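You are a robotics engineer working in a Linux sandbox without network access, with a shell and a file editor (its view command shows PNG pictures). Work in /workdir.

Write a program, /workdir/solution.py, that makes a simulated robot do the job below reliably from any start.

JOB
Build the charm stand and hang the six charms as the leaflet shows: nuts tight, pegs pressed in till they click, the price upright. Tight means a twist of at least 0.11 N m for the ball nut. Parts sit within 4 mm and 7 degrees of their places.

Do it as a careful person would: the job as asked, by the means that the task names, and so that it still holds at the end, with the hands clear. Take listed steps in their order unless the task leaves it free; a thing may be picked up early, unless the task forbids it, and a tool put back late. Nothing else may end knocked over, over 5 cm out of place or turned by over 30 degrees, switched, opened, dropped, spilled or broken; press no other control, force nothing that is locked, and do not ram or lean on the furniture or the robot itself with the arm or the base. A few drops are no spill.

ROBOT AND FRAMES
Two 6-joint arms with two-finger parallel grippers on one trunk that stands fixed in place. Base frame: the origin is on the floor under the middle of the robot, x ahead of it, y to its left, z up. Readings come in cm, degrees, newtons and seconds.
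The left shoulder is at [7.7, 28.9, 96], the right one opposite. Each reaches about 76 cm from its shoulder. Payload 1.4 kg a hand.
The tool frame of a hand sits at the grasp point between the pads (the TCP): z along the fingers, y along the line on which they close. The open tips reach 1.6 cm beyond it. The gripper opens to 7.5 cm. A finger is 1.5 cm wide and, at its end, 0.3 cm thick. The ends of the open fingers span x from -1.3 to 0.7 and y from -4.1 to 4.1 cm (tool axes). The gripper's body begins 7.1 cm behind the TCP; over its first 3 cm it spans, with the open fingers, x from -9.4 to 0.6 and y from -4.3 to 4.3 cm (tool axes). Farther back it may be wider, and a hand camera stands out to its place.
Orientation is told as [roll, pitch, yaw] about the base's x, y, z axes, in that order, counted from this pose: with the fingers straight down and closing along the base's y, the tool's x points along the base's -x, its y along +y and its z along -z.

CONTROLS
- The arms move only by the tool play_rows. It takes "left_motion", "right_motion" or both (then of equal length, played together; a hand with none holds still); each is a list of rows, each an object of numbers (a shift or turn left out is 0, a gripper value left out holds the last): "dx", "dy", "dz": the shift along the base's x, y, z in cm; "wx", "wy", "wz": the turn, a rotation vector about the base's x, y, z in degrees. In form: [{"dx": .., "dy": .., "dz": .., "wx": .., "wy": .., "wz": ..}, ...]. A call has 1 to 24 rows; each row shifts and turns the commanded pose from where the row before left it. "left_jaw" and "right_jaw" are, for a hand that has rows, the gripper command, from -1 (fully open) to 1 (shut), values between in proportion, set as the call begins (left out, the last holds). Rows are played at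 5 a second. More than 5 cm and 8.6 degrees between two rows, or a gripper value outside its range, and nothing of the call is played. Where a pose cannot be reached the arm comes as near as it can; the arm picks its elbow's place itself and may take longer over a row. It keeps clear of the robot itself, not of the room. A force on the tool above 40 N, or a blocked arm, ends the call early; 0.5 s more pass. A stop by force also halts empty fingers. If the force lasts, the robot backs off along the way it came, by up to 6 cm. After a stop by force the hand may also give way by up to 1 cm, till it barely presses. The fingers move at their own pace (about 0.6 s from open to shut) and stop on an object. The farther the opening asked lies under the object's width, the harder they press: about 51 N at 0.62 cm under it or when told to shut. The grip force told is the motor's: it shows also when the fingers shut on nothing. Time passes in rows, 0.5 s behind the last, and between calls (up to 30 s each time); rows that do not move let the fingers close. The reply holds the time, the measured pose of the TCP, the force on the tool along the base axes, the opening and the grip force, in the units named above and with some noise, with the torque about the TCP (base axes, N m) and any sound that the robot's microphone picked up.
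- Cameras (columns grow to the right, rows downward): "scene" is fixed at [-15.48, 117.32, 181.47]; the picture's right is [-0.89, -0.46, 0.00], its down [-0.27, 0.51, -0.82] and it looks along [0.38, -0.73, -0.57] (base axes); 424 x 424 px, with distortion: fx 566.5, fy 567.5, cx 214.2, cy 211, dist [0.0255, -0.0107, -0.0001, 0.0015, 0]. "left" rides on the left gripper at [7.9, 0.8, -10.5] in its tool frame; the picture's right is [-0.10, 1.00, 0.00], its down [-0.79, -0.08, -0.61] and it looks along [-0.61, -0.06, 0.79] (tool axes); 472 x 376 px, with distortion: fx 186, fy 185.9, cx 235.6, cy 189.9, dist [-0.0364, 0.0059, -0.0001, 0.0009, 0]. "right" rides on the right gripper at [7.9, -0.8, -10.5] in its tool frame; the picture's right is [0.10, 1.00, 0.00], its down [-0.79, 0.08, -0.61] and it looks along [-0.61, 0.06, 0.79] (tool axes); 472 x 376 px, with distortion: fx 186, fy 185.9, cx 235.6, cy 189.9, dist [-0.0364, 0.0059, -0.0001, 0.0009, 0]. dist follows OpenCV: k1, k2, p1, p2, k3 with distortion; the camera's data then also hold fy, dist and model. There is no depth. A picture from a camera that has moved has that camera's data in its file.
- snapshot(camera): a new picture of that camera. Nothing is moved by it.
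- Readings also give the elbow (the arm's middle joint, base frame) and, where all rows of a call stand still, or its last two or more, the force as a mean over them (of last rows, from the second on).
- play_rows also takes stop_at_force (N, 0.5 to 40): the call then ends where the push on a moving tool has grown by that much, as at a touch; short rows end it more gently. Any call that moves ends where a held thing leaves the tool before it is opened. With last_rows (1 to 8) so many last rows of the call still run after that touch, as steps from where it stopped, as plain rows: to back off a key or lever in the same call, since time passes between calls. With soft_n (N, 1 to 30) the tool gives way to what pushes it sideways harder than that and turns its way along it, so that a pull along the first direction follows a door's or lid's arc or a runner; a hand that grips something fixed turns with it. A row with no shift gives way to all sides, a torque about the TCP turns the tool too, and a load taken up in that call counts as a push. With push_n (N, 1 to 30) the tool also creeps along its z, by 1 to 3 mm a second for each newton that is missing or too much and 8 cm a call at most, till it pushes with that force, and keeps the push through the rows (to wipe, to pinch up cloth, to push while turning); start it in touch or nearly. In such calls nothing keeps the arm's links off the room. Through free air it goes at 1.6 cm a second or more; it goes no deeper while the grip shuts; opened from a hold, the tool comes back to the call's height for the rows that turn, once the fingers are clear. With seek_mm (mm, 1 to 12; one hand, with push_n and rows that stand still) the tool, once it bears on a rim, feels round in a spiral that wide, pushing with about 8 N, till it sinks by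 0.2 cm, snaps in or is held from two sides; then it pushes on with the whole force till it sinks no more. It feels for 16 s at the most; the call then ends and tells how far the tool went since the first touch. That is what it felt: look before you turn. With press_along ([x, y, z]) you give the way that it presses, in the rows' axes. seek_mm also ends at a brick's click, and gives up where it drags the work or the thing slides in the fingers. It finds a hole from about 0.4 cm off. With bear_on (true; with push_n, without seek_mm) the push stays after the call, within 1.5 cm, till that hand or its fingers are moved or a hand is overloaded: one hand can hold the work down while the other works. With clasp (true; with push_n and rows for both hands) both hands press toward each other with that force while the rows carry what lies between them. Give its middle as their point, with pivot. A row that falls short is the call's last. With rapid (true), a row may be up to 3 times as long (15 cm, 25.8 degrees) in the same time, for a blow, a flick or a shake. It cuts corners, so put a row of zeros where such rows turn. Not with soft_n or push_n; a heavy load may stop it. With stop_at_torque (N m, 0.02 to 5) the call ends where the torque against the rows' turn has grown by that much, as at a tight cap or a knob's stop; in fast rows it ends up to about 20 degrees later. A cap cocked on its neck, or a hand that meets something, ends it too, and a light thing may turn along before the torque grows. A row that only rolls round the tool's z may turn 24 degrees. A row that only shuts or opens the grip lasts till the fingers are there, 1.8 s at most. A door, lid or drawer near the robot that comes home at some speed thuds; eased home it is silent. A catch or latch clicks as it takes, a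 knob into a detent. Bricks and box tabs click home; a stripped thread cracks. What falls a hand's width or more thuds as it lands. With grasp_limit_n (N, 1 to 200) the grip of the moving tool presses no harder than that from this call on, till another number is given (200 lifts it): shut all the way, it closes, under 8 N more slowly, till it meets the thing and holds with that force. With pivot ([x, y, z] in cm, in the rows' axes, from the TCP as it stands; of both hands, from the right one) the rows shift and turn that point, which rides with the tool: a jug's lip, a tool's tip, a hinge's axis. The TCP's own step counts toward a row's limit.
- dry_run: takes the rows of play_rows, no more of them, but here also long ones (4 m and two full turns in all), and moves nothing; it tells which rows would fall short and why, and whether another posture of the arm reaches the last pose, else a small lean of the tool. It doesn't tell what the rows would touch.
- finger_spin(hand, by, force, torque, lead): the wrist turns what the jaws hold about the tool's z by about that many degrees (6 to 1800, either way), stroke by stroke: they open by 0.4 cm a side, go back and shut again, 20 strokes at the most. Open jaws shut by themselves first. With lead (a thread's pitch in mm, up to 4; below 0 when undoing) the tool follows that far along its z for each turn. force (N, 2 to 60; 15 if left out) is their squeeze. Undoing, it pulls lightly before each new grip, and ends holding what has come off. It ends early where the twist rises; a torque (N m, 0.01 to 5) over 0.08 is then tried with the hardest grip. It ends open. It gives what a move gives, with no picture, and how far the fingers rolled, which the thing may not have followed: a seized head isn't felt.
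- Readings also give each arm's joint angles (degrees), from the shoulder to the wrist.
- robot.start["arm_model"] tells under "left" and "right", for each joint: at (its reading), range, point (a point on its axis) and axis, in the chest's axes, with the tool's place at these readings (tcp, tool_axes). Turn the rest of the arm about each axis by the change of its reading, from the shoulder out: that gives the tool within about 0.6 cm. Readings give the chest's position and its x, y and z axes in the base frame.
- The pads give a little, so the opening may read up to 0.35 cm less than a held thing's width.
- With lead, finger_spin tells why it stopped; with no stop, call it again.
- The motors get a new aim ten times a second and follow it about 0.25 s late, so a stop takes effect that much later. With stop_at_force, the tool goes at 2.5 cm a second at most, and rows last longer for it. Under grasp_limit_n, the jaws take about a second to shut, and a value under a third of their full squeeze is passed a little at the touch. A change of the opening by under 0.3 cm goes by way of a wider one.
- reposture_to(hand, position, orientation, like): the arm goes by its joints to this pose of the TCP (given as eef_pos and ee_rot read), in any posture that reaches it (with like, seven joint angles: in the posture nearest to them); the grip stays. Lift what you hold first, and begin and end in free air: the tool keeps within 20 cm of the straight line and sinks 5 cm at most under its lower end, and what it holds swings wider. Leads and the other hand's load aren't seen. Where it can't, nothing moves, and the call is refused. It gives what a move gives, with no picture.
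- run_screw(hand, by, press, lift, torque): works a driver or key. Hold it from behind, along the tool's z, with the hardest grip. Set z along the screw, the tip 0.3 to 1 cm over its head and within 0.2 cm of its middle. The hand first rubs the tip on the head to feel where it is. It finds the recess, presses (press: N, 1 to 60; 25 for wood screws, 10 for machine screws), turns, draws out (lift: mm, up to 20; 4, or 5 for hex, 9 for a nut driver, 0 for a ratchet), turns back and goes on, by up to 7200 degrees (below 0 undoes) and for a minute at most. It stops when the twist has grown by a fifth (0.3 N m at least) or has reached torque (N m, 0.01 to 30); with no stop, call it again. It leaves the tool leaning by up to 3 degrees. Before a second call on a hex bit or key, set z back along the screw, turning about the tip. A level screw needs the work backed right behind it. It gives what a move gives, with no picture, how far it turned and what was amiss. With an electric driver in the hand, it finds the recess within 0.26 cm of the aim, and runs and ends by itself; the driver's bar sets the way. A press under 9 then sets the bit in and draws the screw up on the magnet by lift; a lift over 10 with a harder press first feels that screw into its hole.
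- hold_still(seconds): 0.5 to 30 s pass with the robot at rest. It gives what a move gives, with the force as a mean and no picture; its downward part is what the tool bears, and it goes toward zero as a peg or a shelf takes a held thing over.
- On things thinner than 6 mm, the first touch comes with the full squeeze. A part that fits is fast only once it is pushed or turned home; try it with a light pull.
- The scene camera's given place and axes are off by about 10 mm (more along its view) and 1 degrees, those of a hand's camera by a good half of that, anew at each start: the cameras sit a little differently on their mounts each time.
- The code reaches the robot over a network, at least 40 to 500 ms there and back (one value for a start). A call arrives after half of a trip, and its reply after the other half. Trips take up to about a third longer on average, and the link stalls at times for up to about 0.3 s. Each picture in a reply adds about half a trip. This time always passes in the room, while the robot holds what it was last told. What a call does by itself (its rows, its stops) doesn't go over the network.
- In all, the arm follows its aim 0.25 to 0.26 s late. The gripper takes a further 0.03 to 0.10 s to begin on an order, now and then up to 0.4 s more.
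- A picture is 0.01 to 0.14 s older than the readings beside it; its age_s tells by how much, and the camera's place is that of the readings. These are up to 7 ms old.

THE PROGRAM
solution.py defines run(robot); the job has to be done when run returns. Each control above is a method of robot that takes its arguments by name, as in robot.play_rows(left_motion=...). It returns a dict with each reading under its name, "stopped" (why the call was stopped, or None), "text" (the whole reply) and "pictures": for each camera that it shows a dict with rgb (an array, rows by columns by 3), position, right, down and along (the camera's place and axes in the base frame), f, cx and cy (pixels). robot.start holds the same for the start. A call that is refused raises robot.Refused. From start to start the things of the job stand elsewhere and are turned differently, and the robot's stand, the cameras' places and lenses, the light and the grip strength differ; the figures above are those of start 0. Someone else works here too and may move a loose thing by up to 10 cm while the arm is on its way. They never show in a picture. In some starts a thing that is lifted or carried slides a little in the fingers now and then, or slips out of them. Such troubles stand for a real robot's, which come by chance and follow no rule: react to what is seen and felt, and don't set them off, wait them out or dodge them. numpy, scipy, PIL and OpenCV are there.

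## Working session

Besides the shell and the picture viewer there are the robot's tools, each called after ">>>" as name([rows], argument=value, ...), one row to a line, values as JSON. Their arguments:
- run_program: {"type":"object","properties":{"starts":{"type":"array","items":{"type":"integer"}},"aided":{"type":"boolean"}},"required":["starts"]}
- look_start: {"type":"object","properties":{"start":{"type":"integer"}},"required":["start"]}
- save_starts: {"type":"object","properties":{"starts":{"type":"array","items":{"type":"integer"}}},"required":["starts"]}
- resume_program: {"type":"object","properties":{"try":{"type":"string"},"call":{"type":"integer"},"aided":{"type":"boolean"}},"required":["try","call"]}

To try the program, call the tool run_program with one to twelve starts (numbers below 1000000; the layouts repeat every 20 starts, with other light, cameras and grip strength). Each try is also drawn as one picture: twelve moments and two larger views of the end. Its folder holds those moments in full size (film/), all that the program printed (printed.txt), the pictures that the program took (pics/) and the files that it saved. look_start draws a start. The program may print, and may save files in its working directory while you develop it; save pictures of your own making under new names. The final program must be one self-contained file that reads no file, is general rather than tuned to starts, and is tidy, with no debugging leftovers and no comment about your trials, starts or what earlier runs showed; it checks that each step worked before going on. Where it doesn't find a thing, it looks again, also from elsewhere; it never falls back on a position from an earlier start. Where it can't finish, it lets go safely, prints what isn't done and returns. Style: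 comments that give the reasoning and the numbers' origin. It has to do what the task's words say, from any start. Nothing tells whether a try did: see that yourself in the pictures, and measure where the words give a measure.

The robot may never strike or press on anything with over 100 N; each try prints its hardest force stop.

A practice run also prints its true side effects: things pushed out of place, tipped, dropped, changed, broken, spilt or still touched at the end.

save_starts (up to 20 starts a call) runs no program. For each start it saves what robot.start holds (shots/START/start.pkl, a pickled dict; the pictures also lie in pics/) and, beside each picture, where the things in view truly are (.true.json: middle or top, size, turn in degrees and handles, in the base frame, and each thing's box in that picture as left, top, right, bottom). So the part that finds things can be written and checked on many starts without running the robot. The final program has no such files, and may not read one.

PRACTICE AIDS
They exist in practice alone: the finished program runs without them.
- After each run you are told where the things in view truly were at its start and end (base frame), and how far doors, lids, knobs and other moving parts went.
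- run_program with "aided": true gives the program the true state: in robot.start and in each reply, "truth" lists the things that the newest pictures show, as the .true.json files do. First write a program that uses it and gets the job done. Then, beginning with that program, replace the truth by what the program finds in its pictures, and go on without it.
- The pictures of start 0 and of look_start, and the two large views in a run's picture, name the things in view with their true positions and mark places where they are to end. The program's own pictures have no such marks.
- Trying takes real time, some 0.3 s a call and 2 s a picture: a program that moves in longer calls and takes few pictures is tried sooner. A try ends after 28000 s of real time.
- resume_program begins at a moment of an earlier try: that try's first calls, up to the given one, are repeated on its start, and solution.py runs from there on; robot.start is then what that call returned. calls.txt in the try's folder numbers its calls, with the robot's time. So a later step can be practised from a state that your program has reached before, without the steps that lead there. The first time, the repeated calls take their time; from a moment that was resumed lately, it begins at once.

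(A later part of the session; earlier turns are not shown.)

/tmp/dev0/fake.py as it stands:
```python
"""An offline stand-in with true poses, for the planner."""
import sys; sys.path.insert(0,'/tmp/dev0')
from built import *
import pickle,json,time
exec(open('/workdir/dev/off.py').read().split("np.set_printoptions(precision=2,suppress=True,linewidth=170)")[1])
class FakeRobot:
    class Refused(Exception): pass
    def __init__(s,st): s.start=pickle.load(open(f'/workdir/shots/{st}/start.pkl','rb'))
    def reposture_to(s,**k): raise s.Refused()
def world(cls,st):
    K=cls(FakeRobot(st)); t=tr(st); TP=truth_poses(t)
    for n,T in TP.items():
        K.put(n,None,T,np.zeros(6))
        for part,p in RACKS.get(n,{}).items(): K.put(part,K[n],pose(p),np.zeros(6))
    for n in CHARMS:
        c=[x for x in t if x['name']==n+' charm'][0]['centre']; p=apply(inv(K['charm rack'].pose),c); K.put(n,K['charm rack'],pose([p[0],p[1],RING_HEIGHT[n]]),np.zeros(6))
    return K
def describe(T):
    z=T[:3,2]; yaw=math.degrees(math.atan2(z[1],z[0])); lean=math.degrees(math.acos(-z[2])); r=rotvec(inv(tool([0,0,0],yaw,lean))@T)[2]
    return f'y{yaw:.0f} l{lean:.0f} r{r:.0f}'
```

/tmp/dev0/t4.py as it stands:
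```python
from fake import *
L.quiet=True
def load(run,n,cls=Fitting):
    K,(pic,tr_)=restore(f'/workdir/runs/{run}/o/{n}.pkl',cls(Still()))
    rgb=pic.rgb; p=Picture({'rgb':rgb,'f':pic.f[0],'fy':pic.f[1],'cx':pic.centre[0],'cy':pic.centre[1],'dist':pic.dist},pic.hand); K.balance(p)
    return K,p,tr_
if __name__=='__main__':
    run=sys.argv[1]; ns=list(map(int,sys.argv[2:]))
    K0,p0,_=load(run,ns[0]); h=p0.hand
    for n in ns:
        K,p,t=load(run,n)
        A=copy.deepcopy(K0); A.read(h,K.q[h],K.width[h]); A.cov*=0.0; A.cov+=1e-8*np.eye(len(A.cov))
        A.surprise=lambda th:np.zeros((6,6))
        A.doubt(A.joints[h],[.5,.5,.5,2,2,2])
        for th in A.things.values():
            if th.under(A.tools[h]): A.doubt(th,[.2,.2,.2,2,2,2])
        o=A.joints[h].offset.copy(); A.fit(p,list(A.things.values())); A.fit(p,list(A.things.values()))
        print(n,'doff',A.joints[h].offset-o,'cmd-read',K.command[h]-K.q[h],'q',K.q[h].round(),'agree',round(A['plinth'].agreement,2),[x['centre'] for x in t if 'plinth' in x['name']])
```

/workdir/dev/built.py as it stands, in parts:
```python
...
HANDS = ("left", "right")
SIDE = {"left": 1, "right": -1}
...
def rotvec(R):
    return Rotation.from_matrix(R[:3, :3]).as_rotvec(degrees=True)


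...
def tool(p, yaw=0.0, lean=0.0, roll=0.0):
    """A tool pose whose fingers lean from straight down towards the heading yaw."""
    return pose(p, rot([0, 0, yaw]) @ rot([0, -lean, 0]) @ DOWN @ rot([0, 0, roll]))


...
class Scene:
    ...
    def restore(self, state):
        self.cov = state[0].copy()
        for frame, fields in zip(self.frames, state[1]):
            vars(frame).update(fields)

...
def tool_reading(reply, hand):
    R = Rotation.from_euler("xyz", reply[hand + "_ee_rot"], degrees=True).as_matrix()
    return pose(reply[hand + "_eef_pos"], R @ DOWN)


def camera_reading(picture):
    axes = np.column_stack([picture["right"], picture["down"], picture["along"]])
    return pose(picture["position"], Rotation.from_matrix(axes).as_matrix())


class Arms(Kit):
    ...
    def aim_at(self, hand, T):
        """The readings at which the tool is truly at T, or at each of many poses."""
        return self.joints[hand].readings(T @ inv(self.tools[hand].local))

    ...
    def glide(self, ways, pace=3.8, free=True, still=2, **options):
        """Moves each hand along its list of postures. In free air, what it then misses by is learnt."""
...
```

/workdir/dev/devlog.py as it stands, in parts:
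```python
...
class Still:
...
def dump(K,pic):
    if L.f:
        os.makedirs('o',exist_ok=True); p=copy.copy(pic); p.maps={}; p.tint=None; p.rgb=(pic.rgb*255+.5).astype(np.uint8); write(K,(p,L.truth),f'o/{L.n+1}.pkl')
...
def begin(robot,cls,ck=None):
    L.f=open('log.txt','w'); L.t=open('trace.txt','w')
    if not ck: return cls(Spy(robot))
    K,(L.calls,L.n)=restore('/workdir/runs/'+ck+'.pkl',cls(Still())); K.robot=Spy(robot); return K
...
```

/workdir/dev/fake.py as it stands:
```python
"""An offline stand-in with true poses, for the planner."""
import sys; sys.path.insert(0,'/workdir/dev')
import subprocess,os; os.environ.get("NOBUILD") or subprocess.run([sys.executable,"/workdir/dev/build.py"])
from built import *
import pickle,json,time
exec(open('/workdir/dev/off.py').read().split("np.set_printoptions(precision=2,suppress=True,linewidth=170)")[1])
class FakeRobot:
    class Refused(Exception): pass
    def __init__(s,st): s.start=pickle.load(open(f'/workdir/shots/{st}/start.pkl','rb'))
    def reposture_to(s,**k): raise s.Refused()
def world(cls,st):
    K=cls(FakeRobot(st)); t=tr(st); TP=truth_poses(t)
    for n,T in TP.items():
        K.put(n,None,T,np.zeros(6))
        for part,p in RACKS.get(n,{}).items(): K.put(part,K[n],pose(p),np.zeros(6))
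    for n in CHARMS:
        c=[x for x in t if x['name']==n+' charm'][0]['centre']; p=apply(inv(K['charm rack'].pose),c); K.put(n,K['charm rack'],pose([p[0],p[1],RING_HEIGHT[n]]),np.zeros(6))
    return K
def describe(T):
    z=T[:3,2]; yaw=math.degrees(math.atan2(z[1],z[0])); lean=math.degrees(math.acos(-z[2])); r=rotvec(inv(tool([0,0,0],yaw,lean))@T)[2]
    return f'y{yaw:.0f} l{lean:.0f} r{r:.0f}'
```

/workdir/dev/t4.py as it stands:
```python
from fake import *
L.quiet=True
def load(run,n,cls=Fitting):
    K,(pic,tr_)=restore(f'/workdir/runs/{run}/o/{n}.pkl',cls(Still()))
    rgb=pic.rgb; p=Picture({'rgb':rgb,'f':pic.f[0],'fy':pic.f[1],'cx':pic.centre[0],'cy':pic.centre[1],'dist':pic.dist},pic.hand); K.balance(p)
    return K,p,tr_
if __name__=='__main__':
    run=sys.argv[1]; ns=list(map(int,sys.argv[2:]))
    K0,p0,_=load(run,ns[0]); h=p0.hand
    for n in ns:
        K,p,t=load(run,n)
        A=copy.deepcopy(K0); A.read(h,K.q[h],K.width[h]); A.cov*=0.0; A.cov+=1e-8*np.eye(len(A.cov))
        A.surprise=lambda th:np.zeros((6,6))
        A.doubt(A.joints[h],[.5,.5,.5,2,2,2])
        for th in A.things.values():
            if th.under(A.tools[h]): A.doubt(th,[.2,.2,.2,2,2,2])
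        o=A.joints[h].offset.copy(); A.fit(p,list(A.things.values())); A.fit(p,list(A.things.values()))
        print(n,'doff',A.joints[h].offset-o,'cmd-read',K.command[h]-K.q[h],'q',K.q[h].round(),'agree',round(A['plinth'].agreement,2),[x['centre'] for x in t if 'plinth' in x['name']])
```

>>> resume_program(try="039_start89", call=120, aided=true)

```text
start 89: the program ran to its end; ended at 316 s after 150 calls; force stops 0; side effects: cs rail is still touched; picture: runs/040_start89/film.png
truly, at the start (base frame, cm): stand plinth middle [61.2, 3.1, 74.9], turned -91.0 degrees; stand post middle [59.8, 33.7, 83.5], turned -90.0 degrees; stand post middle [59.8, 26.7, 83.5], turned -90.0 degrees; peg rail middle [36.8, -4.2, 75.2], turned -91.0 degrees; star charm middle [52.3, -30.3, 77.8], turned -90.0 degrees; flower charm middle [43.2, -24.8, 77.9], turned -90.0 degrees; cloud charm middle [61.3, -30.2, 77.5], turned -90.0 degrees; butterfly charm middle [52.2, -24.7, 77.8], turned -90.0 degrees; tree charm middle [43.3, -30.4, 77.8], turned -90.0 degrees; house charm middle [61.2, -24.6, 77.8], turned -90.0 degrees; header sign middle [51.3, 30.2, 77.9], turned -90.0 degrees; price board middle [43.3, 30.2, 77.7], turned -90.0 degrees; ball nut middle [51.1, 17.3, 75.2], turned 106.0 degrees; ball nut middle [33.4, 35.7, 75.2], turned -54.0 degrees; charm peg middle [44.8, 3.6, 75.8], turned -72.0 degrees; charm peg middle [46.1, -0.3, 75.8], turned -72.0 degrees
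truly, at the end (base frame, cm): stand plinth middle [59.6, -1.0, 74.9], turned -84.0 degrees; stand post middle [60.3, 13.3, 82.9], turned -84.0 degrees; stand post middle [63.3, -14.9, 82.9], turned 96.0 degrees; peg rail middle [61.6, -1.2, 93.4], turned -85.0 degrees; star charm middle [52.3, -30.3, 77.8], turned -90.0 degrees; butterfly charm middle [52.2, -24.7, 77.8], turned -90.0 degrees; house charm middle [61.2, -24.6, 77.8], turned -90.0 degrees; header sign middle [51.3, 30.2, 77.9], turned -90.0 degrees; price board middle [43.3, 30.2, 77.7], turned -90.0 degrees; ball nut middle [51.1, 17.3, 75.2], turned 106.0 degrees; ball nut middle [33.4, 35.7, 75.2], turned -54.0 degrees; charm peg middle [44.8, 3.6, 75.8], turned -72.0 degrees; charm peg middle [46.1, -0.3, 75.8], turned -72.0 degrees; charm peg middle [47.4, -4.3, 75.8], turned -72.0 degrees; charm peg middle [48.6, -8.3, 75.8], turned -72.0 degrees; charm peg middle [49.9, -12.3, 75.8], turned -72.0 degrees
```

```bash
cd /workdir; grep -E 'EXP|watch|CHECKP|surprise rail|CRASH' runs/040_start89/log.txt | sed 's/  */ /g' | cut -c1-220; tail -22 runs/040_start89/trace.txt | cut -c1-130
```

```text
[145|225] watch 0.1 0.07 [ 11.93 10.36 -11.4 ]
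[150|231] surprise rail 2.36 12.56 6.25
[150|231] CHECKPOINT hover call 150
[153|234] surprise rail 5.83 16.25 8.65
[154|234] surprise rail 6.9 13.11 4.67
[156|235] surprise rail 14.24 19.18 3.67
[157|235] surprise rail 9.77 14.77 4.39
[157|235] EXP (0, 0) hover [-0.12 -0.01 0.34] landing [-0.13 0.01 0. ] read [-0.22 -0. -1.01] seen [-0.22 -0.02 -1.24] [(61.7, -0.7, 92.3, -84.0, 88)] [(63.2, -14.8, 82.9, 96.0, 1)]
[167|242] EXP (0.13, 0.13) hover [-0.1 0.18 0.29] landing [-0.11 0.19 0. ] read [-0.04 0.08 0.26] seen [-0.17 0.17 0.04] [(61.6, -0.7, 93.5, -84.0, 90)] [(63.3, -14.9, 82.9, 96.0, 0)]
[180|252] EXP (0.13, 0) hover [-0.17 -0.1 0.29] landing [-0.18 -0.09 0. ] read [-0.22 -0.25 0.29] seen [-0.19 -0.1 0.01] [(61.7, -0.9, 93.5, -84.0, 88)] [(63.3, -14.9, 82.9, 96.0, 0)]
[191|260] EXP (0, 0.13) hover [-0.36 -0.07 0.28] landing [-0.37 -0.06 0. ] read [-0.22 -0.05 0.26] seen [-0.43 -0.1 0.02] [(61.5, -0.9, 93.3, -84.0, 89)] [(63.3, -14.9, 82.9, 96.0, 0)]
[199|265] EXP (-0.13, 0) hover [-0.4 -0.2 0.29] landing [-0.41 -0.18 0. ] read [-0.29 -0.21 0.21] seen [-0.35 -0.16 0.01] [(61.6, -1.0, 93.3, -84.0, 89)] [(63.3, -14.9, 82.9, 96.0, 0)]
[209|272] EXP (0, -0.13) hover [-0.3 -0.32 0.25] landing [-0.3 -0.3 0. ] read [-0.28 -0.45 0.25] seen [-0.37 -0.37 0.03] [(61.6, -1.2, 93.6, -85.0, 89)] [(63.3, -14.9, 82.9, 96.0, 0)]
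[219|279] EXP (0.26, 0.26) hover [0.03 0.08 0.39] landing [0.02 0.1 0. ] read [ 0.03 0.1 -1.29] seen [-0.06 0.05 -1.55] [(61.8, -0.7, 92.2, -84.0, 88)] [(63.3, -14.9, 82.9, 96.0, 0)]
[232|289] EXP (0.13, -0.13) hover [-0.17 -0.25 0.19] landing [-0.18 -0.24 0. ] read [-0.13 -0.41 0.24] seen [-0.22 -0.31 0.02] [(61.7, -1.1, 93.3, -84.0, 89)] [(63.3, -14.9, 82.9, 96.0, 0)]
[241|296] EXP (-0.13, 0.13) hover [-0.46 -0.05 0.71] landing [-0.48 -0.02 0. ] read [-0.39 -0.12 0.22] seen [-0.47 -0.04 0.02] [(61.4, -0.9, 93.3, -84.0, 89)] [(63.3, -14.9, 82.9, 96.0, 0)]
[250|302] EXP (0.26, 0.13) hover [-0.1 -0.17 0.26] landing [-0.11 -0.15 0. ] read [ 0.04 -0.19 0.26] seen [-0.16 -0.18 0.02] [(61.8, -1.1, 93.5, -84.0, 88)] [(63.3, -14.9, 82.9, 96.0, 0)]
[260|308] EXP (0.13, 0.26) hover [-0.28 -0.07 0.47] landing [-0.29 -0.05 0. ] read [-0.29 -0.17 0.3 ] seen [-0.37 -0.06 0.04] [(61.7, -0.9, 93.5, -85.0, 88)] [(63.3, -14.9, 82.9, 96.0, 0)]
[269|314] EXP (-0.13, -0.13) hover [-0.45 -0.38 0.4 ] landing [-0.46 -0.36 0. ] read [-0.3 -0.42 0.22] seen [-0.52 -0.39 0.02] [(61.6, -1.2, 93.4, -85.0, 89)] [(63.3, -14.9, 82.9, 96.0, 0)]
[233|291] left 0 aim [61.85 -1.7  93.83] miss [0.19 0.15 0.25] dq [-0.28 -0.22 -0.04  0.08 -0.36 -0.06] q [ 41.  59.  82. -49. 127
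[234|292] left 0 aim [61.89 -1.31 93.48] miss [-0.07  0.14 -0.19] dq [-0.06 -0.06  0.5  -0.31 -0.03  0.16] q [ 41.  59.  83. -49. 
[235|293] left 0 aim [61.93 -1.26 93.48] miss [-0.07  0.04 -0.17] dq [ 0.02  0.04  0.25 -0.12  0.07  0.02] q [ 41.  59.  83. -49. 
[236|294] left 0 aim [61.87 -1.22 93.49] miss [ 0.03 -0.02  0.35] dq [ 0.   -0.27 -0.1   0.02  0.01  0.03] q [ 41.  58.  83. -49. 
[239|296] left 0 aim [61.61 -1.29 92.53] miss [ 0.18 -0.1   0.68] dq [-0.1  -0.23 -0.39 -0.59 -0.38  0.06] q [ 42.  59.  83. -49. 
[242|297] left 0 aim [61.6  -1.45 93.82] miss [ 0.09 -0.07 -0.68] dq [-0.05  0.82 -0.38  0.2  -0.23  0.04] q [ 42.  59.  83. -49. 
[243|298] left 0 aim [62.24 -1.29 93.59] miss [-0.1  -0.23  0.18] dq [ 0.21  0.03 -0.05 -0.61 -0.03  0.18] q [ 41.  59.  81. -48. 
[244|299] left 0 aim [62.26 -1.29 93.55] miss [0.1  0.17 0.  ] dq [-0.18  0.    0.01 -0.02 -0.04 -0.13] q [ 41.  59.  81. -48. 127
[245|300] left 0 aim [62.27 -1.29 93.55] miss [-0.04 -0.04  0.  ] dq [ 0.04 -0.09  0.09  0.09 -0.04  0.01] q [ 41.  59.  81. -47. 
[248|302] left 0 aim [61.91 -1.52 92.58] miss [ 0.21 -0.04  0.79] dq [-0.15 -0.46 -0.43 -0.05 -0.31 -0.02] q [ 41.  59.  81. -47. 
[251|303] left 0 aim [61.94 -1.61 94.01] miss [ 0.21  0.15 -0.58] dq [-0.28  0.75 -0.29 -0.05 -0.29 -0.06] q [ 41.  59.  81. -48. 
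[252|304] left 0 aim [62.13 -1.19 93.59] miss [0.05 0.26 0.12] dq [-0.24 -0.4   0.43  0.03 -0.12  0.05] q [ 41.  58.  82. -48. 127
[253|305] left 0 aim [62.22 -1.12 93.71] miss [ 0.02 -0.07  0.05] dq [ 0.    0.02 -0.05 -0.1  -0.2  -0.07] q [ 41.  58.  82. -48. 
[254|306] left 0 aim [62.24 -1.19 93.78] miss [-0.   -0.01  0.01] dq [ 0.    0.    0.01 -0.01 -0.03 -0.3 ] q [ 41.  58.  82. -48. 
[255|307] left 0 aim [62.24 -1.2  93.77] miss [0.   0.01 0.01] dq [ 0.   -0.05 -0.02  0.2   0.04 -0.07] q [ 41.  58.  82. -48. 126
[258|308] left 0 aim [62.01 -1.23 92.64] miss [ 0.08 -0.12  0.76] dq [-0.01 -0.54 -0.17 -0.3  -0.26  0.26] q [ 41.  59.  82. -48. 
[261|310] left 0 aim [61.91 -1.39 94.03] miss [0.08 0.11 0.01] dq [-0.17 -0.05  0.16 -0.19 -0.28 -0.04] q [ 41.  58.  83. -48. 126
[262|311] left 0 aim [62.15 -1.41 93.52] miss [-0.16  0.19 -0.13] dq [-0.04 -0.41  0.92 -0.15 -0.03 -0.07] q [ 41.  59.  83. -49. 
[263|312] left 0 aim [62.18 -1.39 93.63] miss [0.   0.   0.03] dq [ 0.    0.02 -0.01 -0.19  0.02  0.17] q [ 41.  59.  82. -47. 126
[264|313] left 0 aim [62.15 -1.45 93.69] miss [-0.02 -0.07  0.  ] dq [ 0.07  0.03 -0.08  0.05  0.03 -0.01] q [ 41.  59.  82. -47. 
[267|314] left 0 aim [61.76 -1.69 92.62] miss [ 0.23 -0.06  0.71] dq [-0.17 -0.19 -0.47 -0.61 -0.4  -0.05] q [ 41.  59.  82. -48. 
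[270|316] left 0 aim [61.81 -1.75 93.92] miss [ 0.18  0.17 -0.65] dq [-0.28  0.69 -0.13  0.   -0.34 -0.04] q [ 41.  59.  82. -48. 
```

```bash
cd /workdir/dev; ls ../runs/040_start89 ../runs/040_start89/pics | head -30; tail -5 ../runs/040_start89/calls.txt | cut -c1-250; cat > t23.py <<'E'
from t4 import *
import glob
np.set_printoptions(precision=3,suppress=True)
for st in range(0,20,3):
    s=pickle.load(open(f'/workdir/shots/{st}/start.pkl','rb'))
    for h in HANDS:
        M_=inv(tool_reading(s,h))@camera_reading(s['pictures'][h]); print(st,h,M_[:3,3],rotvec(M_),s['pictures'][h].get('age_s'), s[h+'_eef_pos'],s[h+'_ee_rot'])
fresh=Job(Still())
for run in sorted(glob.glob('/workdir/runs/039_start*')):
    K,_=restore(run+'/ck_survey.pkl',fresh)
    print(run[-2:],*[(K.mounts[h][:3,3],rotvec(K.mounts[h])) for h in HANDS])
E
python3 t23.py | sed 's/array//g'; cat ../start0/pics/000_left.json | tr -d ' \n' | cut -c1-600
```

```text
../runs/040_start89:
calls.txt
ck_hover.pkl
film
film.png
log.txt
o
pics
printed.txt
solution.py
trace.txt

../runs/040_start89/pics:
144_right.json
144_right.png
148_right.json
148_right.png
150_right.json
150_right.png
154_right.json
154_right.png
157_right.json
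157_right.png
161_left.json
161_left.png
163_left.json
163_left.png
169_left.json
169_left.png
173_left.json
266 313.4 s snapshot
267 314.5 s play_rows
268 314.6 s snapshot
269 314.9 s snapshot
270 316.0 s play_rows
0 left [  7.836   0.911 -10.406] [-28.356 -31.293  91.726] 0.028 [31.84, 10.71, 95.84] [0.2, -0.5, -0.4]
0 right [  7.791  -0.695 -10.506] [-30.477 -27.733  81.072] 0.035 [28.41, -17.46, 99.84] [0.7, 0.1, 0.2]
3 left [  7.915   0.717 -10.196] [-28.386 -31.403  91.751] 0.028 [31.87, 9.22, 95.99] [-0.7, 0.1, -0.5]
3 right [  8.1    -0.757 -10.5  ] [-30.53  -27.624  81.089] 0.038 [29.68, -14.97, 98.65] [0.7, 0.0, 0.6]
6 left [  8.04    0.693 -10.424] [-28.235 -31.37   91.84 ] 0.047 [29.18, 41.13, 95.56] [0.1, 0.9, 0.4]
6 right [  8.055  -0.812 -10.514] [-30.455 -27.721  81.163] 0.046 [35.85, -22.29, 95.84] [0.4, -0.2, 0.1]
9 left [  7.928   0.797 -10.233] [-28.493 -31.325  91.75 ] 0.02 [28.01, 43.49, 95.62] [0.0, 1.3, 0.5]
9 right [  8.035  -0.676 -10.488] [-30.638 -27.744  81.018] 0.05 [30.26, -14.39, 99.15] [-0.2, -0.5, 0.5]
12 left [  8.029   0.671 -10.4  ] [-28.549 -31.326  91.694] 0.029 [31.01, 11.83, 95.83] [-0.8, 0.0, -0.6]
12 right [  8.025  -0.796 -10.507] [-30.676 -27.736  81.081] 0.052 [34.7, -18.91, 95.86] [0.6, -0.2, 0.1]
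15 left [  7.826   0.725 -10.43 ] [-28.475 -31.38   91.869] 0.076 [30.97, 36.62, 95.48] [0.1, 1.1, 0.5]
15 right [  7.88   -0.888 -10.521] [-30.654 -27.708  81.219] 0.087 [26.34, -29.29, 98.96] [0.6, -0.3, 0.3]
18 left [  8.021   0.695 -10.409] [-28.391 -31.525  91.777] 0.029 [26.63, 5.0, 99.85] [-0.7, 0.0, -0.7]
18 right [  8.086  -0.795 -10.491] [-30.64  -27.863  81.064] 0.027 [30.41, -25.34, 102.58] [0.2, -0.2, 0.2]
80 (([  7.989,   0.636, -10.405]), ([-28.436, -31.433,  91.65 ])) (([  8.032,  -0.854, -10.517]), ([-30.481, -27.823,  80.965]))
81 (([  8.042,   0.769, -10.433]), ([-28.453, -31.329,  91.789])) (([  8.005,  -0.722, -10.492]), ([-30.612, -27.689,  81.148]))
83 (([  7.827,   0.68 , -10.419]), ([-28.333, -31.368,  91.695])) (([  7.919,  -0.886, -10.515]), ([-30.543, -27.771,  81.043]))
86 (([  7.797,   0.776, -10.436]), ([-28.418, -31.287,  91.826])) (([  7.817,  -0.82 , -10.484]), ([-30.588, -27.586,  81.124]))
87 (([  7.793,   0.685, -10.429]), ([-28.47 , -31.303,  91.798])) (([  7.877,  -0.897, -10.492]), ([-30.612, -27.715,  81.035]))
89 (([  8.122,   0.801, -10.408]), ([-28.433, -31.269,  91.733])) (([  8.026,  -0.668, -10.512]), ([-30.577, -27.638,  81.035]))
90 (([  7.956,   0.671, -10.41 ]), ([-28.473, -31.377,  91.838])) (([  8.02 ,  -0.855, -10.499]), ([-30.61 , -27.618,  81.135]))
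91 (([  7.849,   0.843, -10.399]), ([-28.583, -31.313,  91.712])) (([  7.775,  -0.739, -10.528]), ([-30.643, -27.722,  81.133]))
92 (([  7.859,   0.881, -10.444]), ([-28.348, -31.388,  91.858])) (([  7.835,  -0.726, -10.516]), ([-30.446, -27.666,  81.23 ]))
93 (([  8.015,   0.851, -10.389]), ([-28.485, -31.342,  91.777])) (([  7.957,  -0.628, -10.495]), ([-30.636, -27.774,  81.069]))
96 (([  7.799,   0.855, -10.431]), ([-28.367, -31.353,  91.714])) (([  7.788,  -0.749, -10.486]), ([-30.547, -27.711,  81.037]))
99 (([  8.028,   0.651, -10.41 ]), ([-28.443, -31.275,  91.694])) (([  8.103,  -0.822, -10.509]), ([-30.598, -27.653,  81.048]))
{"position":[23.92,11.64,106.18],"right":[0.1035,0.9946,0.0038],"down":[0.7822,-0.0837,0.6174],"along":[0.6143,-0.061,-0.7867],"f":186.0,"cx":235.6,"cy":189.9,"fy":185.9,"dist":[-0.0364,0.0059,-0.0001,0.0009,0],"model":"radial","age_s":0.028}
```

```bash
cd /workdir; cat > solution.py <<'E'
import sys; sys.path.insert(0,'/workdir/dev')
from built import *
import pickle
@guarded
def run(robot):
    K=begin(robot,Job); D=[]
    for h in HANDS: D.append((h,tool_reading(robot.start,h),camera_reading(robot.start['pictures'][h]),robot.start[h+'_joint angles'],None))
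    for place,yaw,lean,roll in [((30,22,104),0,20,0),((45,22,104),0,70,0),((45,22,104),0,80,80),((50,22,104),-30,80,-80),((40,30,104),40,40,0)]:
        K.glide({h:[K.aim_at(h,tool((place[0],place[1]*SIDE[h],place[2]),yaw*SIDE[h],lean,roll*SIDE[h]))] for h in HANDS})
        r=K.robot.last
        P={h:K.robot.snapshot(camera=h)['pictures'][h] for h in HANDS}
        r2=K.robot.hold_still(seconds=0.5)
        for h in HANDS: D.append((h,tool_reading(r,h),camera_reading(P[h]),r[h+'_joint angles'],tool_reading(r2,h)))
    pickle.dump(D,open('D.pkl','wb'))
E
```

```text
(no output)
```

>>> run_program(starts=[89,3], aided=true)

```text
start 89: the program ran to its end; ended at 31 s after 23 calls; force stops 0; side effects: none; picture: runs/041_start89/film.png
truly, at the start (base frame, cm): stand plinth middle [61.2, 3.1, 74.9], turned -91.0 degrees; stand post middle [59.8, 33.7, 83.5], turned -90.0 degrees; stand post middle [59.8, 26.7, 83.5], turned -90.0 degrees; peg rail middle [36.8, -4.2, 75.2], turned -91.0 degrees; star charm middle [52.3, -30.3, 77.8], turned -90.0 degrees; flower charm middle [43.2, -24.8, 77.9], turned -90.0 degrees; cloud charm middle [61.3, -30.2, 77.5], turned -90.0 degrees; butterfly charm middle [52.2, -24.7, 77.8], turned -90.0 degrees; tree charm middle [43.3, -30.4, 77.8], turned -90.0 degrees; house charm middle [61.2, -24.6, 77.8], turned -90.0 degrees; header sign middle [51.3, 30.2, 77.9], turned -90.0 degrees; price board middle [43.3, 30.2, 77.7], turned -90.0 degrees; ball nut middle [51.1, 17.3, 75.2], turned 106.0 degrees; ball nut middle [33.4, 35.7, 75.2], turned -54.0 degrees; charm peg middle [44.8, 3.6, 75.8], turned -72.0 degrees; charm peg middle [46.1, -0.3, 75.8], turned -72.0 degrees
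truly, at the end (base frame, cm): stand plinth middle [61.2, 3.1, 74.9], turned -91.0 degrees; stand post middle [59.8, 33.7, 83.5], turned -90.0 degrees; stand post middle [59.8, 26.7, 83.5], turned -90.0 degrees; peg rail middle [36.8, -4.2, 75.2], turned -91.0 degrees; star charm middle [52.3, -30.3, 77.8], turned -90.0 degrees; flower charm middle [43.2, -24.8, 77.9], turned -90.0 degrees; cloud charm middle [61.3, -30.2, 77.5], turned -90.0 degrees; butterfly charm middle [52.2, -24.7, 77.8], turned -90.0 degrees; tree charm middle [43.3, -30.4, 77.8], turned -90.0 degrees; house charm middle [61.2, -24.6, 77.8], turned -90.0 degrees; header sign middle [51.3, 30.2, 77.9], turned -90.0 degrees; price board middle [43.3, 30.2, 77.7], turned -90.0 degrees; ball nut middle [51.1, 17.3, 75.2], turned 106.0 degrees; ball nut middle [33.4, 35.7, 75.2], turned -54.0 degrees; charm peg middle [44.8, 3.6, 75.8], turned -72.0 degrees; charm peg middle [46.1, -0.3, 75.8], turned -72.0 degrees

start 3: the program ran to its end; ended at 31 s after 23 calls; force stops 0; side effects: none; picture: runs/041_start3/film.png
truly, at the start (base frame, cm): stand plinth middle [63.4, 1.4, 74.9], turned -81.0 degrees; stand post middle [66.6, 33.5, 83.5], turned -83.0 degrees; stand post middle [67.4, 26.5, 83.5], turned -83.0 degrees; peg rail middle [40.7, -12.8, 75.2], turned -90.0 degrees; star charm middle [58.3, -32.2, 77.8], turned -67.0 degrees; flower charm middle [47.8, -30.7, 77.9], turned -67.0 degrees; cloud charm middle [66.5, -28.7, 77.5], turned -67.0 degrees; butterfly charm middle [56.1, -27.1, 77.8], turned -67.0 degrees; tree charm middle [50.0, -35.8, 77.8], turned -67.0 degrees; house charm middle [64.3, -23.5, 77.8], turned -67.0 degrees; header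 sign middle [58.5, 29.0, 77.9], turned -83.0 degrees; price board middle [50.6, 28.0, 77.7], turned -83.0 degrees; ball nut middle [47.9, 16.5, 75.2], turned -100.0 degrees; ball nut middle [41.5, 27.2, 75.2], turned -30.0 degrees; charm peg middle [47.6, 4.8, 75.8], turned -88.0 degrees; charm peg middle [47.7, 0.7, 75.8], turned -88.0 degrees
truly, at the end (base frame, cm): stand plinth middle [63.4, 1.4, 74.9], turned -81.0 degrees; stand post middle [66.6, 33.5, 83.5], turned -83.0 degrees; stand post middle [67.4, 26.5, 83.5], turned -83.0 degrees; peg rail middle [40.7, -12.8, 75.2], turned -90.0 degrees; star charm middle [58.3, -32.2, 77.8], turned -67.0 degrees; flower charm middle [47.8, -30.7, 77.9], turned -67.0 degrees; cloud charm middle [66.5, -28.7, 77.5], turned -67.0 degrees; butterfly charm middle [56.1, -27.1, 77.8], turned -67.0 degrees; tree charm middle [50.0, -35.8, 77.8], turned -67.0 degrees; house charm middle [64.3, -23.5, 77.8], turned -67.0 degrees; header sign middle [58.5, 29.0, 77.9], turned -83.0 degrees; price board middle [50.6, 28.0, 77.7], turned -83.0 degrees; ball nut middle [47.9, 16.5, 75.2], turned -100.0 degrees; ball nut middle [41.5, 27.2, 75.2], turned -30.0 degrees; charm peg middle [47.6, 4.8, 75.8], turned -88.0 degrees; washi tape roll middle [44.4, 42.8, 75.0], turned -90.0 degrees
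```

```bash
cd /workdir/dev; cat > t24.py <<'E'
from t4 import *
np.set_printoptions(precision=2,suppress=True)
for st in (89,3):
    D=pickle.load(open(f'/workdir/runs/041_start{st}/D.pkl','rb'))
    for h in HANDS:
        R=[d for d in D if d[0]==h]
        A=np.vstack([np.hstack([d[1][:3,:3],np.eye(3)]) for d in R[1:]]); b=np.hstack([d[2][:3,3]-(d[1][:3,3]+d[4][:3,3])/2 for d in R[1:]])
        x=np.linalg.lstsq(A,b,rcond=None)[0]; print(st,h,'mount',x[:3],'world',x[3:])
        for d in R:
            q=np.array(d[3]); 
            print('   resid',d[2][:3,3]-d[1][:3,3]-d[1][:3,:3]@x[:3]-x[3:],'rot',rotvec(inv(d[1])@d[2]),'creep',None if d[4] is None else (d[4]-d[1])[:3,3],None if d[4] is None else rotvec(d[4]@inv(d[1])))
E
python3 t24.py
```

```text
89 left mount [  7.9    0.79 -10.47] world [-0.18  0.04 -0.08]
   resid [-0.04 -0.03  0.02] rot [-28.43 -31.27  91.73] creep None None
   resid [0.   0.01 0.  ] rot [-28.46 -31.31  91.78] creep [-0.01  0.01 -0.01] [ 0.  -0.  -0.1]
   resid [-0.   -0.01  0.  ] rot [-28.49 -31.17  91.83] creep [ 0.    0.02 -0.01] [ 0.04 -0.    0.09]
   resid [ 0.02 -0.   -0.01] rot [-28.32 -31.45  91.81] creep [-0.01 -0.01 -0.01] [ 0.1   0.1  -0.12]
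   resid [-0.02  0.02  0.01] rot [-28.5  -31.34  91.77] creep [0.01 0.01 0.02] [-0.05 -0.08 -0.02]
   resid [-0.02  0.01  0.  ] rot [-28.47 -31.32  91.81] creep [-0.01  0.    0.02] [ 0.06 -0.08 -0.1 ]
89 right mount [  7.9   -0.77 -10.46] world [-0.13  0.13  0.03]
   resid [ 0.01 -0.03  0.03] rot [-30.58 -27.64  81.03] creep None None
   resid [-0.02 -0.   -0.  ] rot [-30.49 -27.66  81.07] creep [-0.01  0.   -0.01] [-0.09  0.   -0.03]
   resid [-0.01 -0.01  0.04] rot [-30.53 -27.61  81.15] creep [ 0.   -0.01 -0.01] [0. 0. 0.]
   resid [ 0.01 -0.    0.01] rot [-30.63 -27.7   81.09] creep [-0.01  0.   -0.01] [-0.1  0.   0. ]
   resid [ 0.   -0.03  0.  ] rot [-30.5  -27.71  81.23] creep [ 0.01 -0.01  0.02] [ 0.14 -0.03  0.02]
   resid [ 0.01  0.03 -0.04] rot [-30.51 -27.64  81.06] creep [0.   0.   0.02] [0. 0. 0.]
3 left mount [  7.79   0.78 -10.29] world [-0.14 -0.08 -0.07]
   resid [ 0.01  0.02 -0.02] rot [-28.39 -31.4   91.75] creep None None
   resid [ 0.   -0.06  0.04] rot [-28.46 -31.27  91.75] creep [0.01 0.01 0.  ] [0.09 0.   0.13]
   resid [-0.01  0.02  0.02] rot [-28.45 -31.28  91.78] creep [0.02 0.02 0.02] [0.04 0.   0.09]
   resid [0.   0.01 0.01] rot [-28.38 -31.44  91.79] creep [-0.01 -0.01 -0.01] [ 0.1  0.  -0. ]
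   resid [-0.01  0.01 -0.01] rot [-28.46 -31.36  91.69] creep [0.   0.01 0.02] [-0.05 -0.08 -0.02]
   resid [ 0.03  0.04 -0.03] rot [-28.48 -31.42  91.85] creep [0.01 0.   0.03] [ 0.12 -0.03 -0.14]
3 right mount [  7.92  -0.78 -10.47] world [-0.16  0.01  0.04]
   resid [-0.02  0.01 -0.01] rot [-30.53 -27.62  81.09] creep None None
   resid [-0.    0.02  0.  ] rot [-30.55 -27.69  81.06] creep [ 0.   -0.01 -0.01] [0. 0. 0.]
   resid [-0.   -0.02 -0.01] rot [-30.55 -27.72  81.08] creep [ 0.   -0.01  0.  ] [-0.04  0.   -0.09]
   resid [ 0.02  0.01 -0.02] rot [-30.59 -27.74  81.1 ] creep [-0.01  0.   -0.01] [-0.   -0.1  -0.02]
   resid [-0.   -0.    0.01] rot [-30.49 -27.72  81.1 ] creep [0.01 0.   0.03] [0. 0. 0.]
   resid [-0.01 -0.01  0.03] rot [-30.52 -27.67  81.04] creep [0.   0.01 0.03] [0. 0. 0.]
```

```bash
cd /workdir; cat dev/pk.py | head -20; grep -hE 'rubbed|pressed|snapped' runs/039_start*/log.txt | sed 's/  */ /g' | awk '/rubbed/{r=$0; n=0; next} {if(n==0){sub(/\[\(.*/,"",r); printf "\n%s ::",r}; n++; $1=""; printf "%s;",$0}' | cut -c1-170 | head -70
```

```text
import sys,re,glob
for d in sorted(glob.glob(f'/workdir/runs/{sys.argv[1]}_start*'),key=lambda d:int(d.split('start')[-1])):
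    out=[]
    for l in open(d+'/log.txt'):
        m=re.match(r'\[(\d+)\|(\d+)\] +(.*)',l)
        if not m: continue
        s=m[3]
        if s.startswith('STEP peg'): out.append('\n  '+s[5:]+':')
        elif s.startswith('rubbed'): v=re.search(r'\] (-?[0-9.]+)',s)[1]; out.append(v)
        elif s.startswith('snapped'): out.append('SNAP'+s[7:])
        elif s.startswith('pressed'): out.append('p'+s.split()[1])
        elif s.startswith('FAILED press'): out.append('||')
    if out: print(d.split('start')[-1]+':',' '.join(out))

[420|703] rubbed [ 0.09 -0.02 -0.11] -0.13  :: pressed 7 [ 0.62 -0.01 -0.1 ]; snapped 14;
[590|973] rubbed [ 0.07 -0.26 0.02] -0.07  :: pressed 7 [ 0.65 -0.26 0.02]; snapped 14;
[656|1082] rubbed [0.09 0.02 0.06] -0.19  :: pressed 7 [ 0.64 -0.04 0.07]; snapped 14;
[697|1156] rubbed [ 0.23 0.05 -0.2 ] -0.23  :: pressed 7 [ 0.58 0.15 -0.15]; snapped 14;
[738|1227] rubbed [ 0.16 0.03 -0.12] -0.16  :: pressed 7 [ 0.68 0.04 -0.12]; snapped 14;
[779|1298] rubbed [ 0.21 0.04 -0.11] -0.22  :: pressed 7 [ 0.68 0.1 -0.09]; snapped 14;
[423|559] rubbed [ 0.13 -0.08 -0.01] -0.13  :: pressed 7 [ 0.59 -0.1 -0.08]; snapped 14;
[653|829] rubbed [ 0.12 -0.47 0.04] -0.12  :: pressed 7 [ 0.68 -0.48 0.01]; snapped 14;
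[840|1055] rubbed [-0.06 -0.3 -0.04] -0.03  :: pressed 7 [ 0.64 -0.44 -0.03]; snapped 14;
[1033|1291] rubbed [ 0.13 0.03 -0.11] -0.14  :: pressed 7 [ 0.58 0.09 -0.12]; snapped 14;
[313|520] rubbed [ 0.14 0.17 -0.04] -0.19  :: pressed 7 [ 0.55 0.28 -0.04]; snapped 14;
[485|772] rubbed [-0.08 0.29 -0.04] -0.03  :: pressed 7 [ 0.46 0.63 -0.07]; snapped 14;
[568|897] rubbed [ 0.17 0.13 -0.05] -0.2  :: pressed 7 [ 0.59 0.15 -0.01]; snapped 14;
[645|1015] rubbed [ 0.16 0.09 -0.07] -0.17  :: pressed 7 [ 0.64 0.2 -0.03]; snapped 14;
[689|1088] rubbed [ 0.6 -0.09 0.2 ] -0.54  :: pressed 7 [ 1. -0.64 1.18];
[716|1132] rubbed [0.41 0.18 0.05] -0.45  :: pressed 7 [0.52 0.17 0.28]; pressed 18 [ 0.47 -0. 0.37];
[775|1215] rubbed [0.37 0.02 0.24] -0.34  :: pressed 7 [0.17 0.03 0.21];
[882|1373] rubbed [-0.06 0.26 0.11] -0.05  :: pressed 7 [0.53 0.51 0. ]; snapped 14;
[929|1450] rubbed [0.2 0.02 0. ] -0.2  :: pressed 7 [ 0.52 0.2 -0.01]; snapped 14;
[556|721] rubbed [ 0.08 -0.1 -0.03] -0.11  :: pressed 7 [ 0.64 -0.04 -0.07]; snapped 14;
[658|847] rubbed [ 0.15 0.16 -0.24] -0.2  :: pressed 7 [ 0.53 0.11 -0.1 ]; snapped 14;
[855|1089] rubbed [ 0.3 -0.15 0.04] -0.27  :: pressed 7 [ 0.62 -0.1 -0.01]; snapped 14;
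[939|1192] rubbed [ 0.17 -0.01 0.07] -0.18  :: pressed 7 [ 0.68 0.1 -0.06]; snapped 14;
[1052|1325] rubbed [ 0.17 0.08 -0.08] -0.19  :: pressed 7 [ 0.67 0.16 -0.1 ]; snapped 14;
[1110|1400] rubbed [ 0.11 -0.29 -0. ] -0.15  :: pressed 7 [ 0.65 -0.2 0.01]; snapped 14;
[364|636] rubbed [ 0.06 -0.01 -0.17] -0.11  :: pressed 7 [ 0.65 -0.28 -0.1 ]; snapped 14;
[405|711] rubbed [ 0.28 -0.07 -0.08] -0.28  :: pressed 7 [ 0.78 -0.16 -0.2 ]; snapped 14;
[601|1005] rubbed [ 0.12 -0.08 -0.08] -0.13  :: pressed 7 [ 0.67 -0.25 -0.11]; snapped 14;
[675|1119] rubbed [ 0.32 -0.16 -0.12] -0.21  :: pressed 7 [ 0.73 -0.23 -0.17]; snapped 18;
[853|1392] rubbed [ 0.19 0.24 -0.12] -0.07  :: pressed 7 [ 0.6 -0.21 -0.14]; snapped 18;
[366|572] rubbed [-0.08 0.29 0.04] -0.01  :: pressed 7 [-0.09 0.13 0. ];
[396|616] rubbed [ 0.08 -0.24 -0. ] -0.05  :: pressed 7 [ 0.58 -0.12 -0.05]; snapped 18;
[450|709] rubbed [ 0.15 0.2 -0.06] -0.16  :: pressed 7 [ 0.66 0.14 -0.15]; pressed 18 [ 1.05 0.16 -0.1 ]; snapped 23;
[536|846] rubbed [ 0.13 -0.07 -0.07] -0.1  :: pressed 7 [ 0.56 0.22 -0.05]; snapped 14;
[643|996] rubbed [ 0.14 0.05 -0.1 ] -0.15  :: pressed 7 [ 0.58 0.2 -0.05]; snapped 14;
[796|1204] rubbed [ 0.2 -0.16 -0.04] -0.17  :: pressed 7 [-0.12 -0.23 0.03];
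[842|1284] rubbed [1.15 0.98 0.16] -1.4  :: pressed 7 [2.53 3.87 0.33];
[865|1322] rubbed [ 0.56 -0.25 0.05] -0.45  :: pressed 7 [ 0.32 0.01 -1.46];
[894|1366] rubbed [ 1.14 0.73 -0.04] -1.09  :: pressed 7 [ 2.41 3.46 -0.08];
[921|1411] rubbed [0.6 0.09 0.14] -0.61  :: pressed 7 [ 1.72 3.14 -0.28];
[946|1452] rubbed [0.55 0.69 0.08] -0.68  :: pressed 7 [1.95 3.28 0.42];
[973|1495] rubbed [ 1.49 -0.32 0.12] -1.01  :: pressed 7 [2.47 2.2 1.17];
[999|1538] rubbed [0.16 0.03 0.12] -0.16  :: pressed 7 [ 0.28 0.33 -1.33];
[482|912] rubbed [ 0.15 0.05 -0.15] -0.16  :: pressed 7 [ 0.69 -0.01 -0.17]; snapped 14;
[681|1250] rubbed [ 0.04 0.04 -0.03] -0.03  :: pressed 7 [ 0.6 -0.17 -0.05]; snapped 14;
[888|1604] rubbed [ 0.04 -0.19 0.18] -0.13  :: pressed 7 [ 0.56 -0.43 -0.02]; snapped 14;
[942|1704] rubbed [0.48 0.51 0.05] -0.62  :: pressed 7 [0.36 0.37 0.1 ]; pressed 18 [0.29 0.35 0.25];
[410|657] rubbed [ 0.23 0.21 -0.06] -0.24  :: pressed 7 [ 0.72 0.18 -0.12]; snapped 14;
[573|907] rubbed [ 0.13 -0.33 -0.03] -0.13  :: pressed 7 [ 0.65 -0.22 -0.04]; snapped 14;
[745|1164] rubbed [-0.14 0.06 -0.02] -0.02  :: pressed 7 [ 0.08 -0.3 -0.06];
[764|1193] rubbed [-0.11 0.62 -0.18] -0.07  :: pressed 7 [ 0.01 0.5 -0.15];
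[803|1249] rubbed [ 0.01 -0.14 0.15] -0.05  :: pressed 7 [ 0.64 -0.23 0.04]; snapped 14;
[844|1325] rubbed [ 0.25 -0.1 -0.15] -0.26  :: pressed 7 [ 0.76 -0.21 -0.18]; snapped 14;
```

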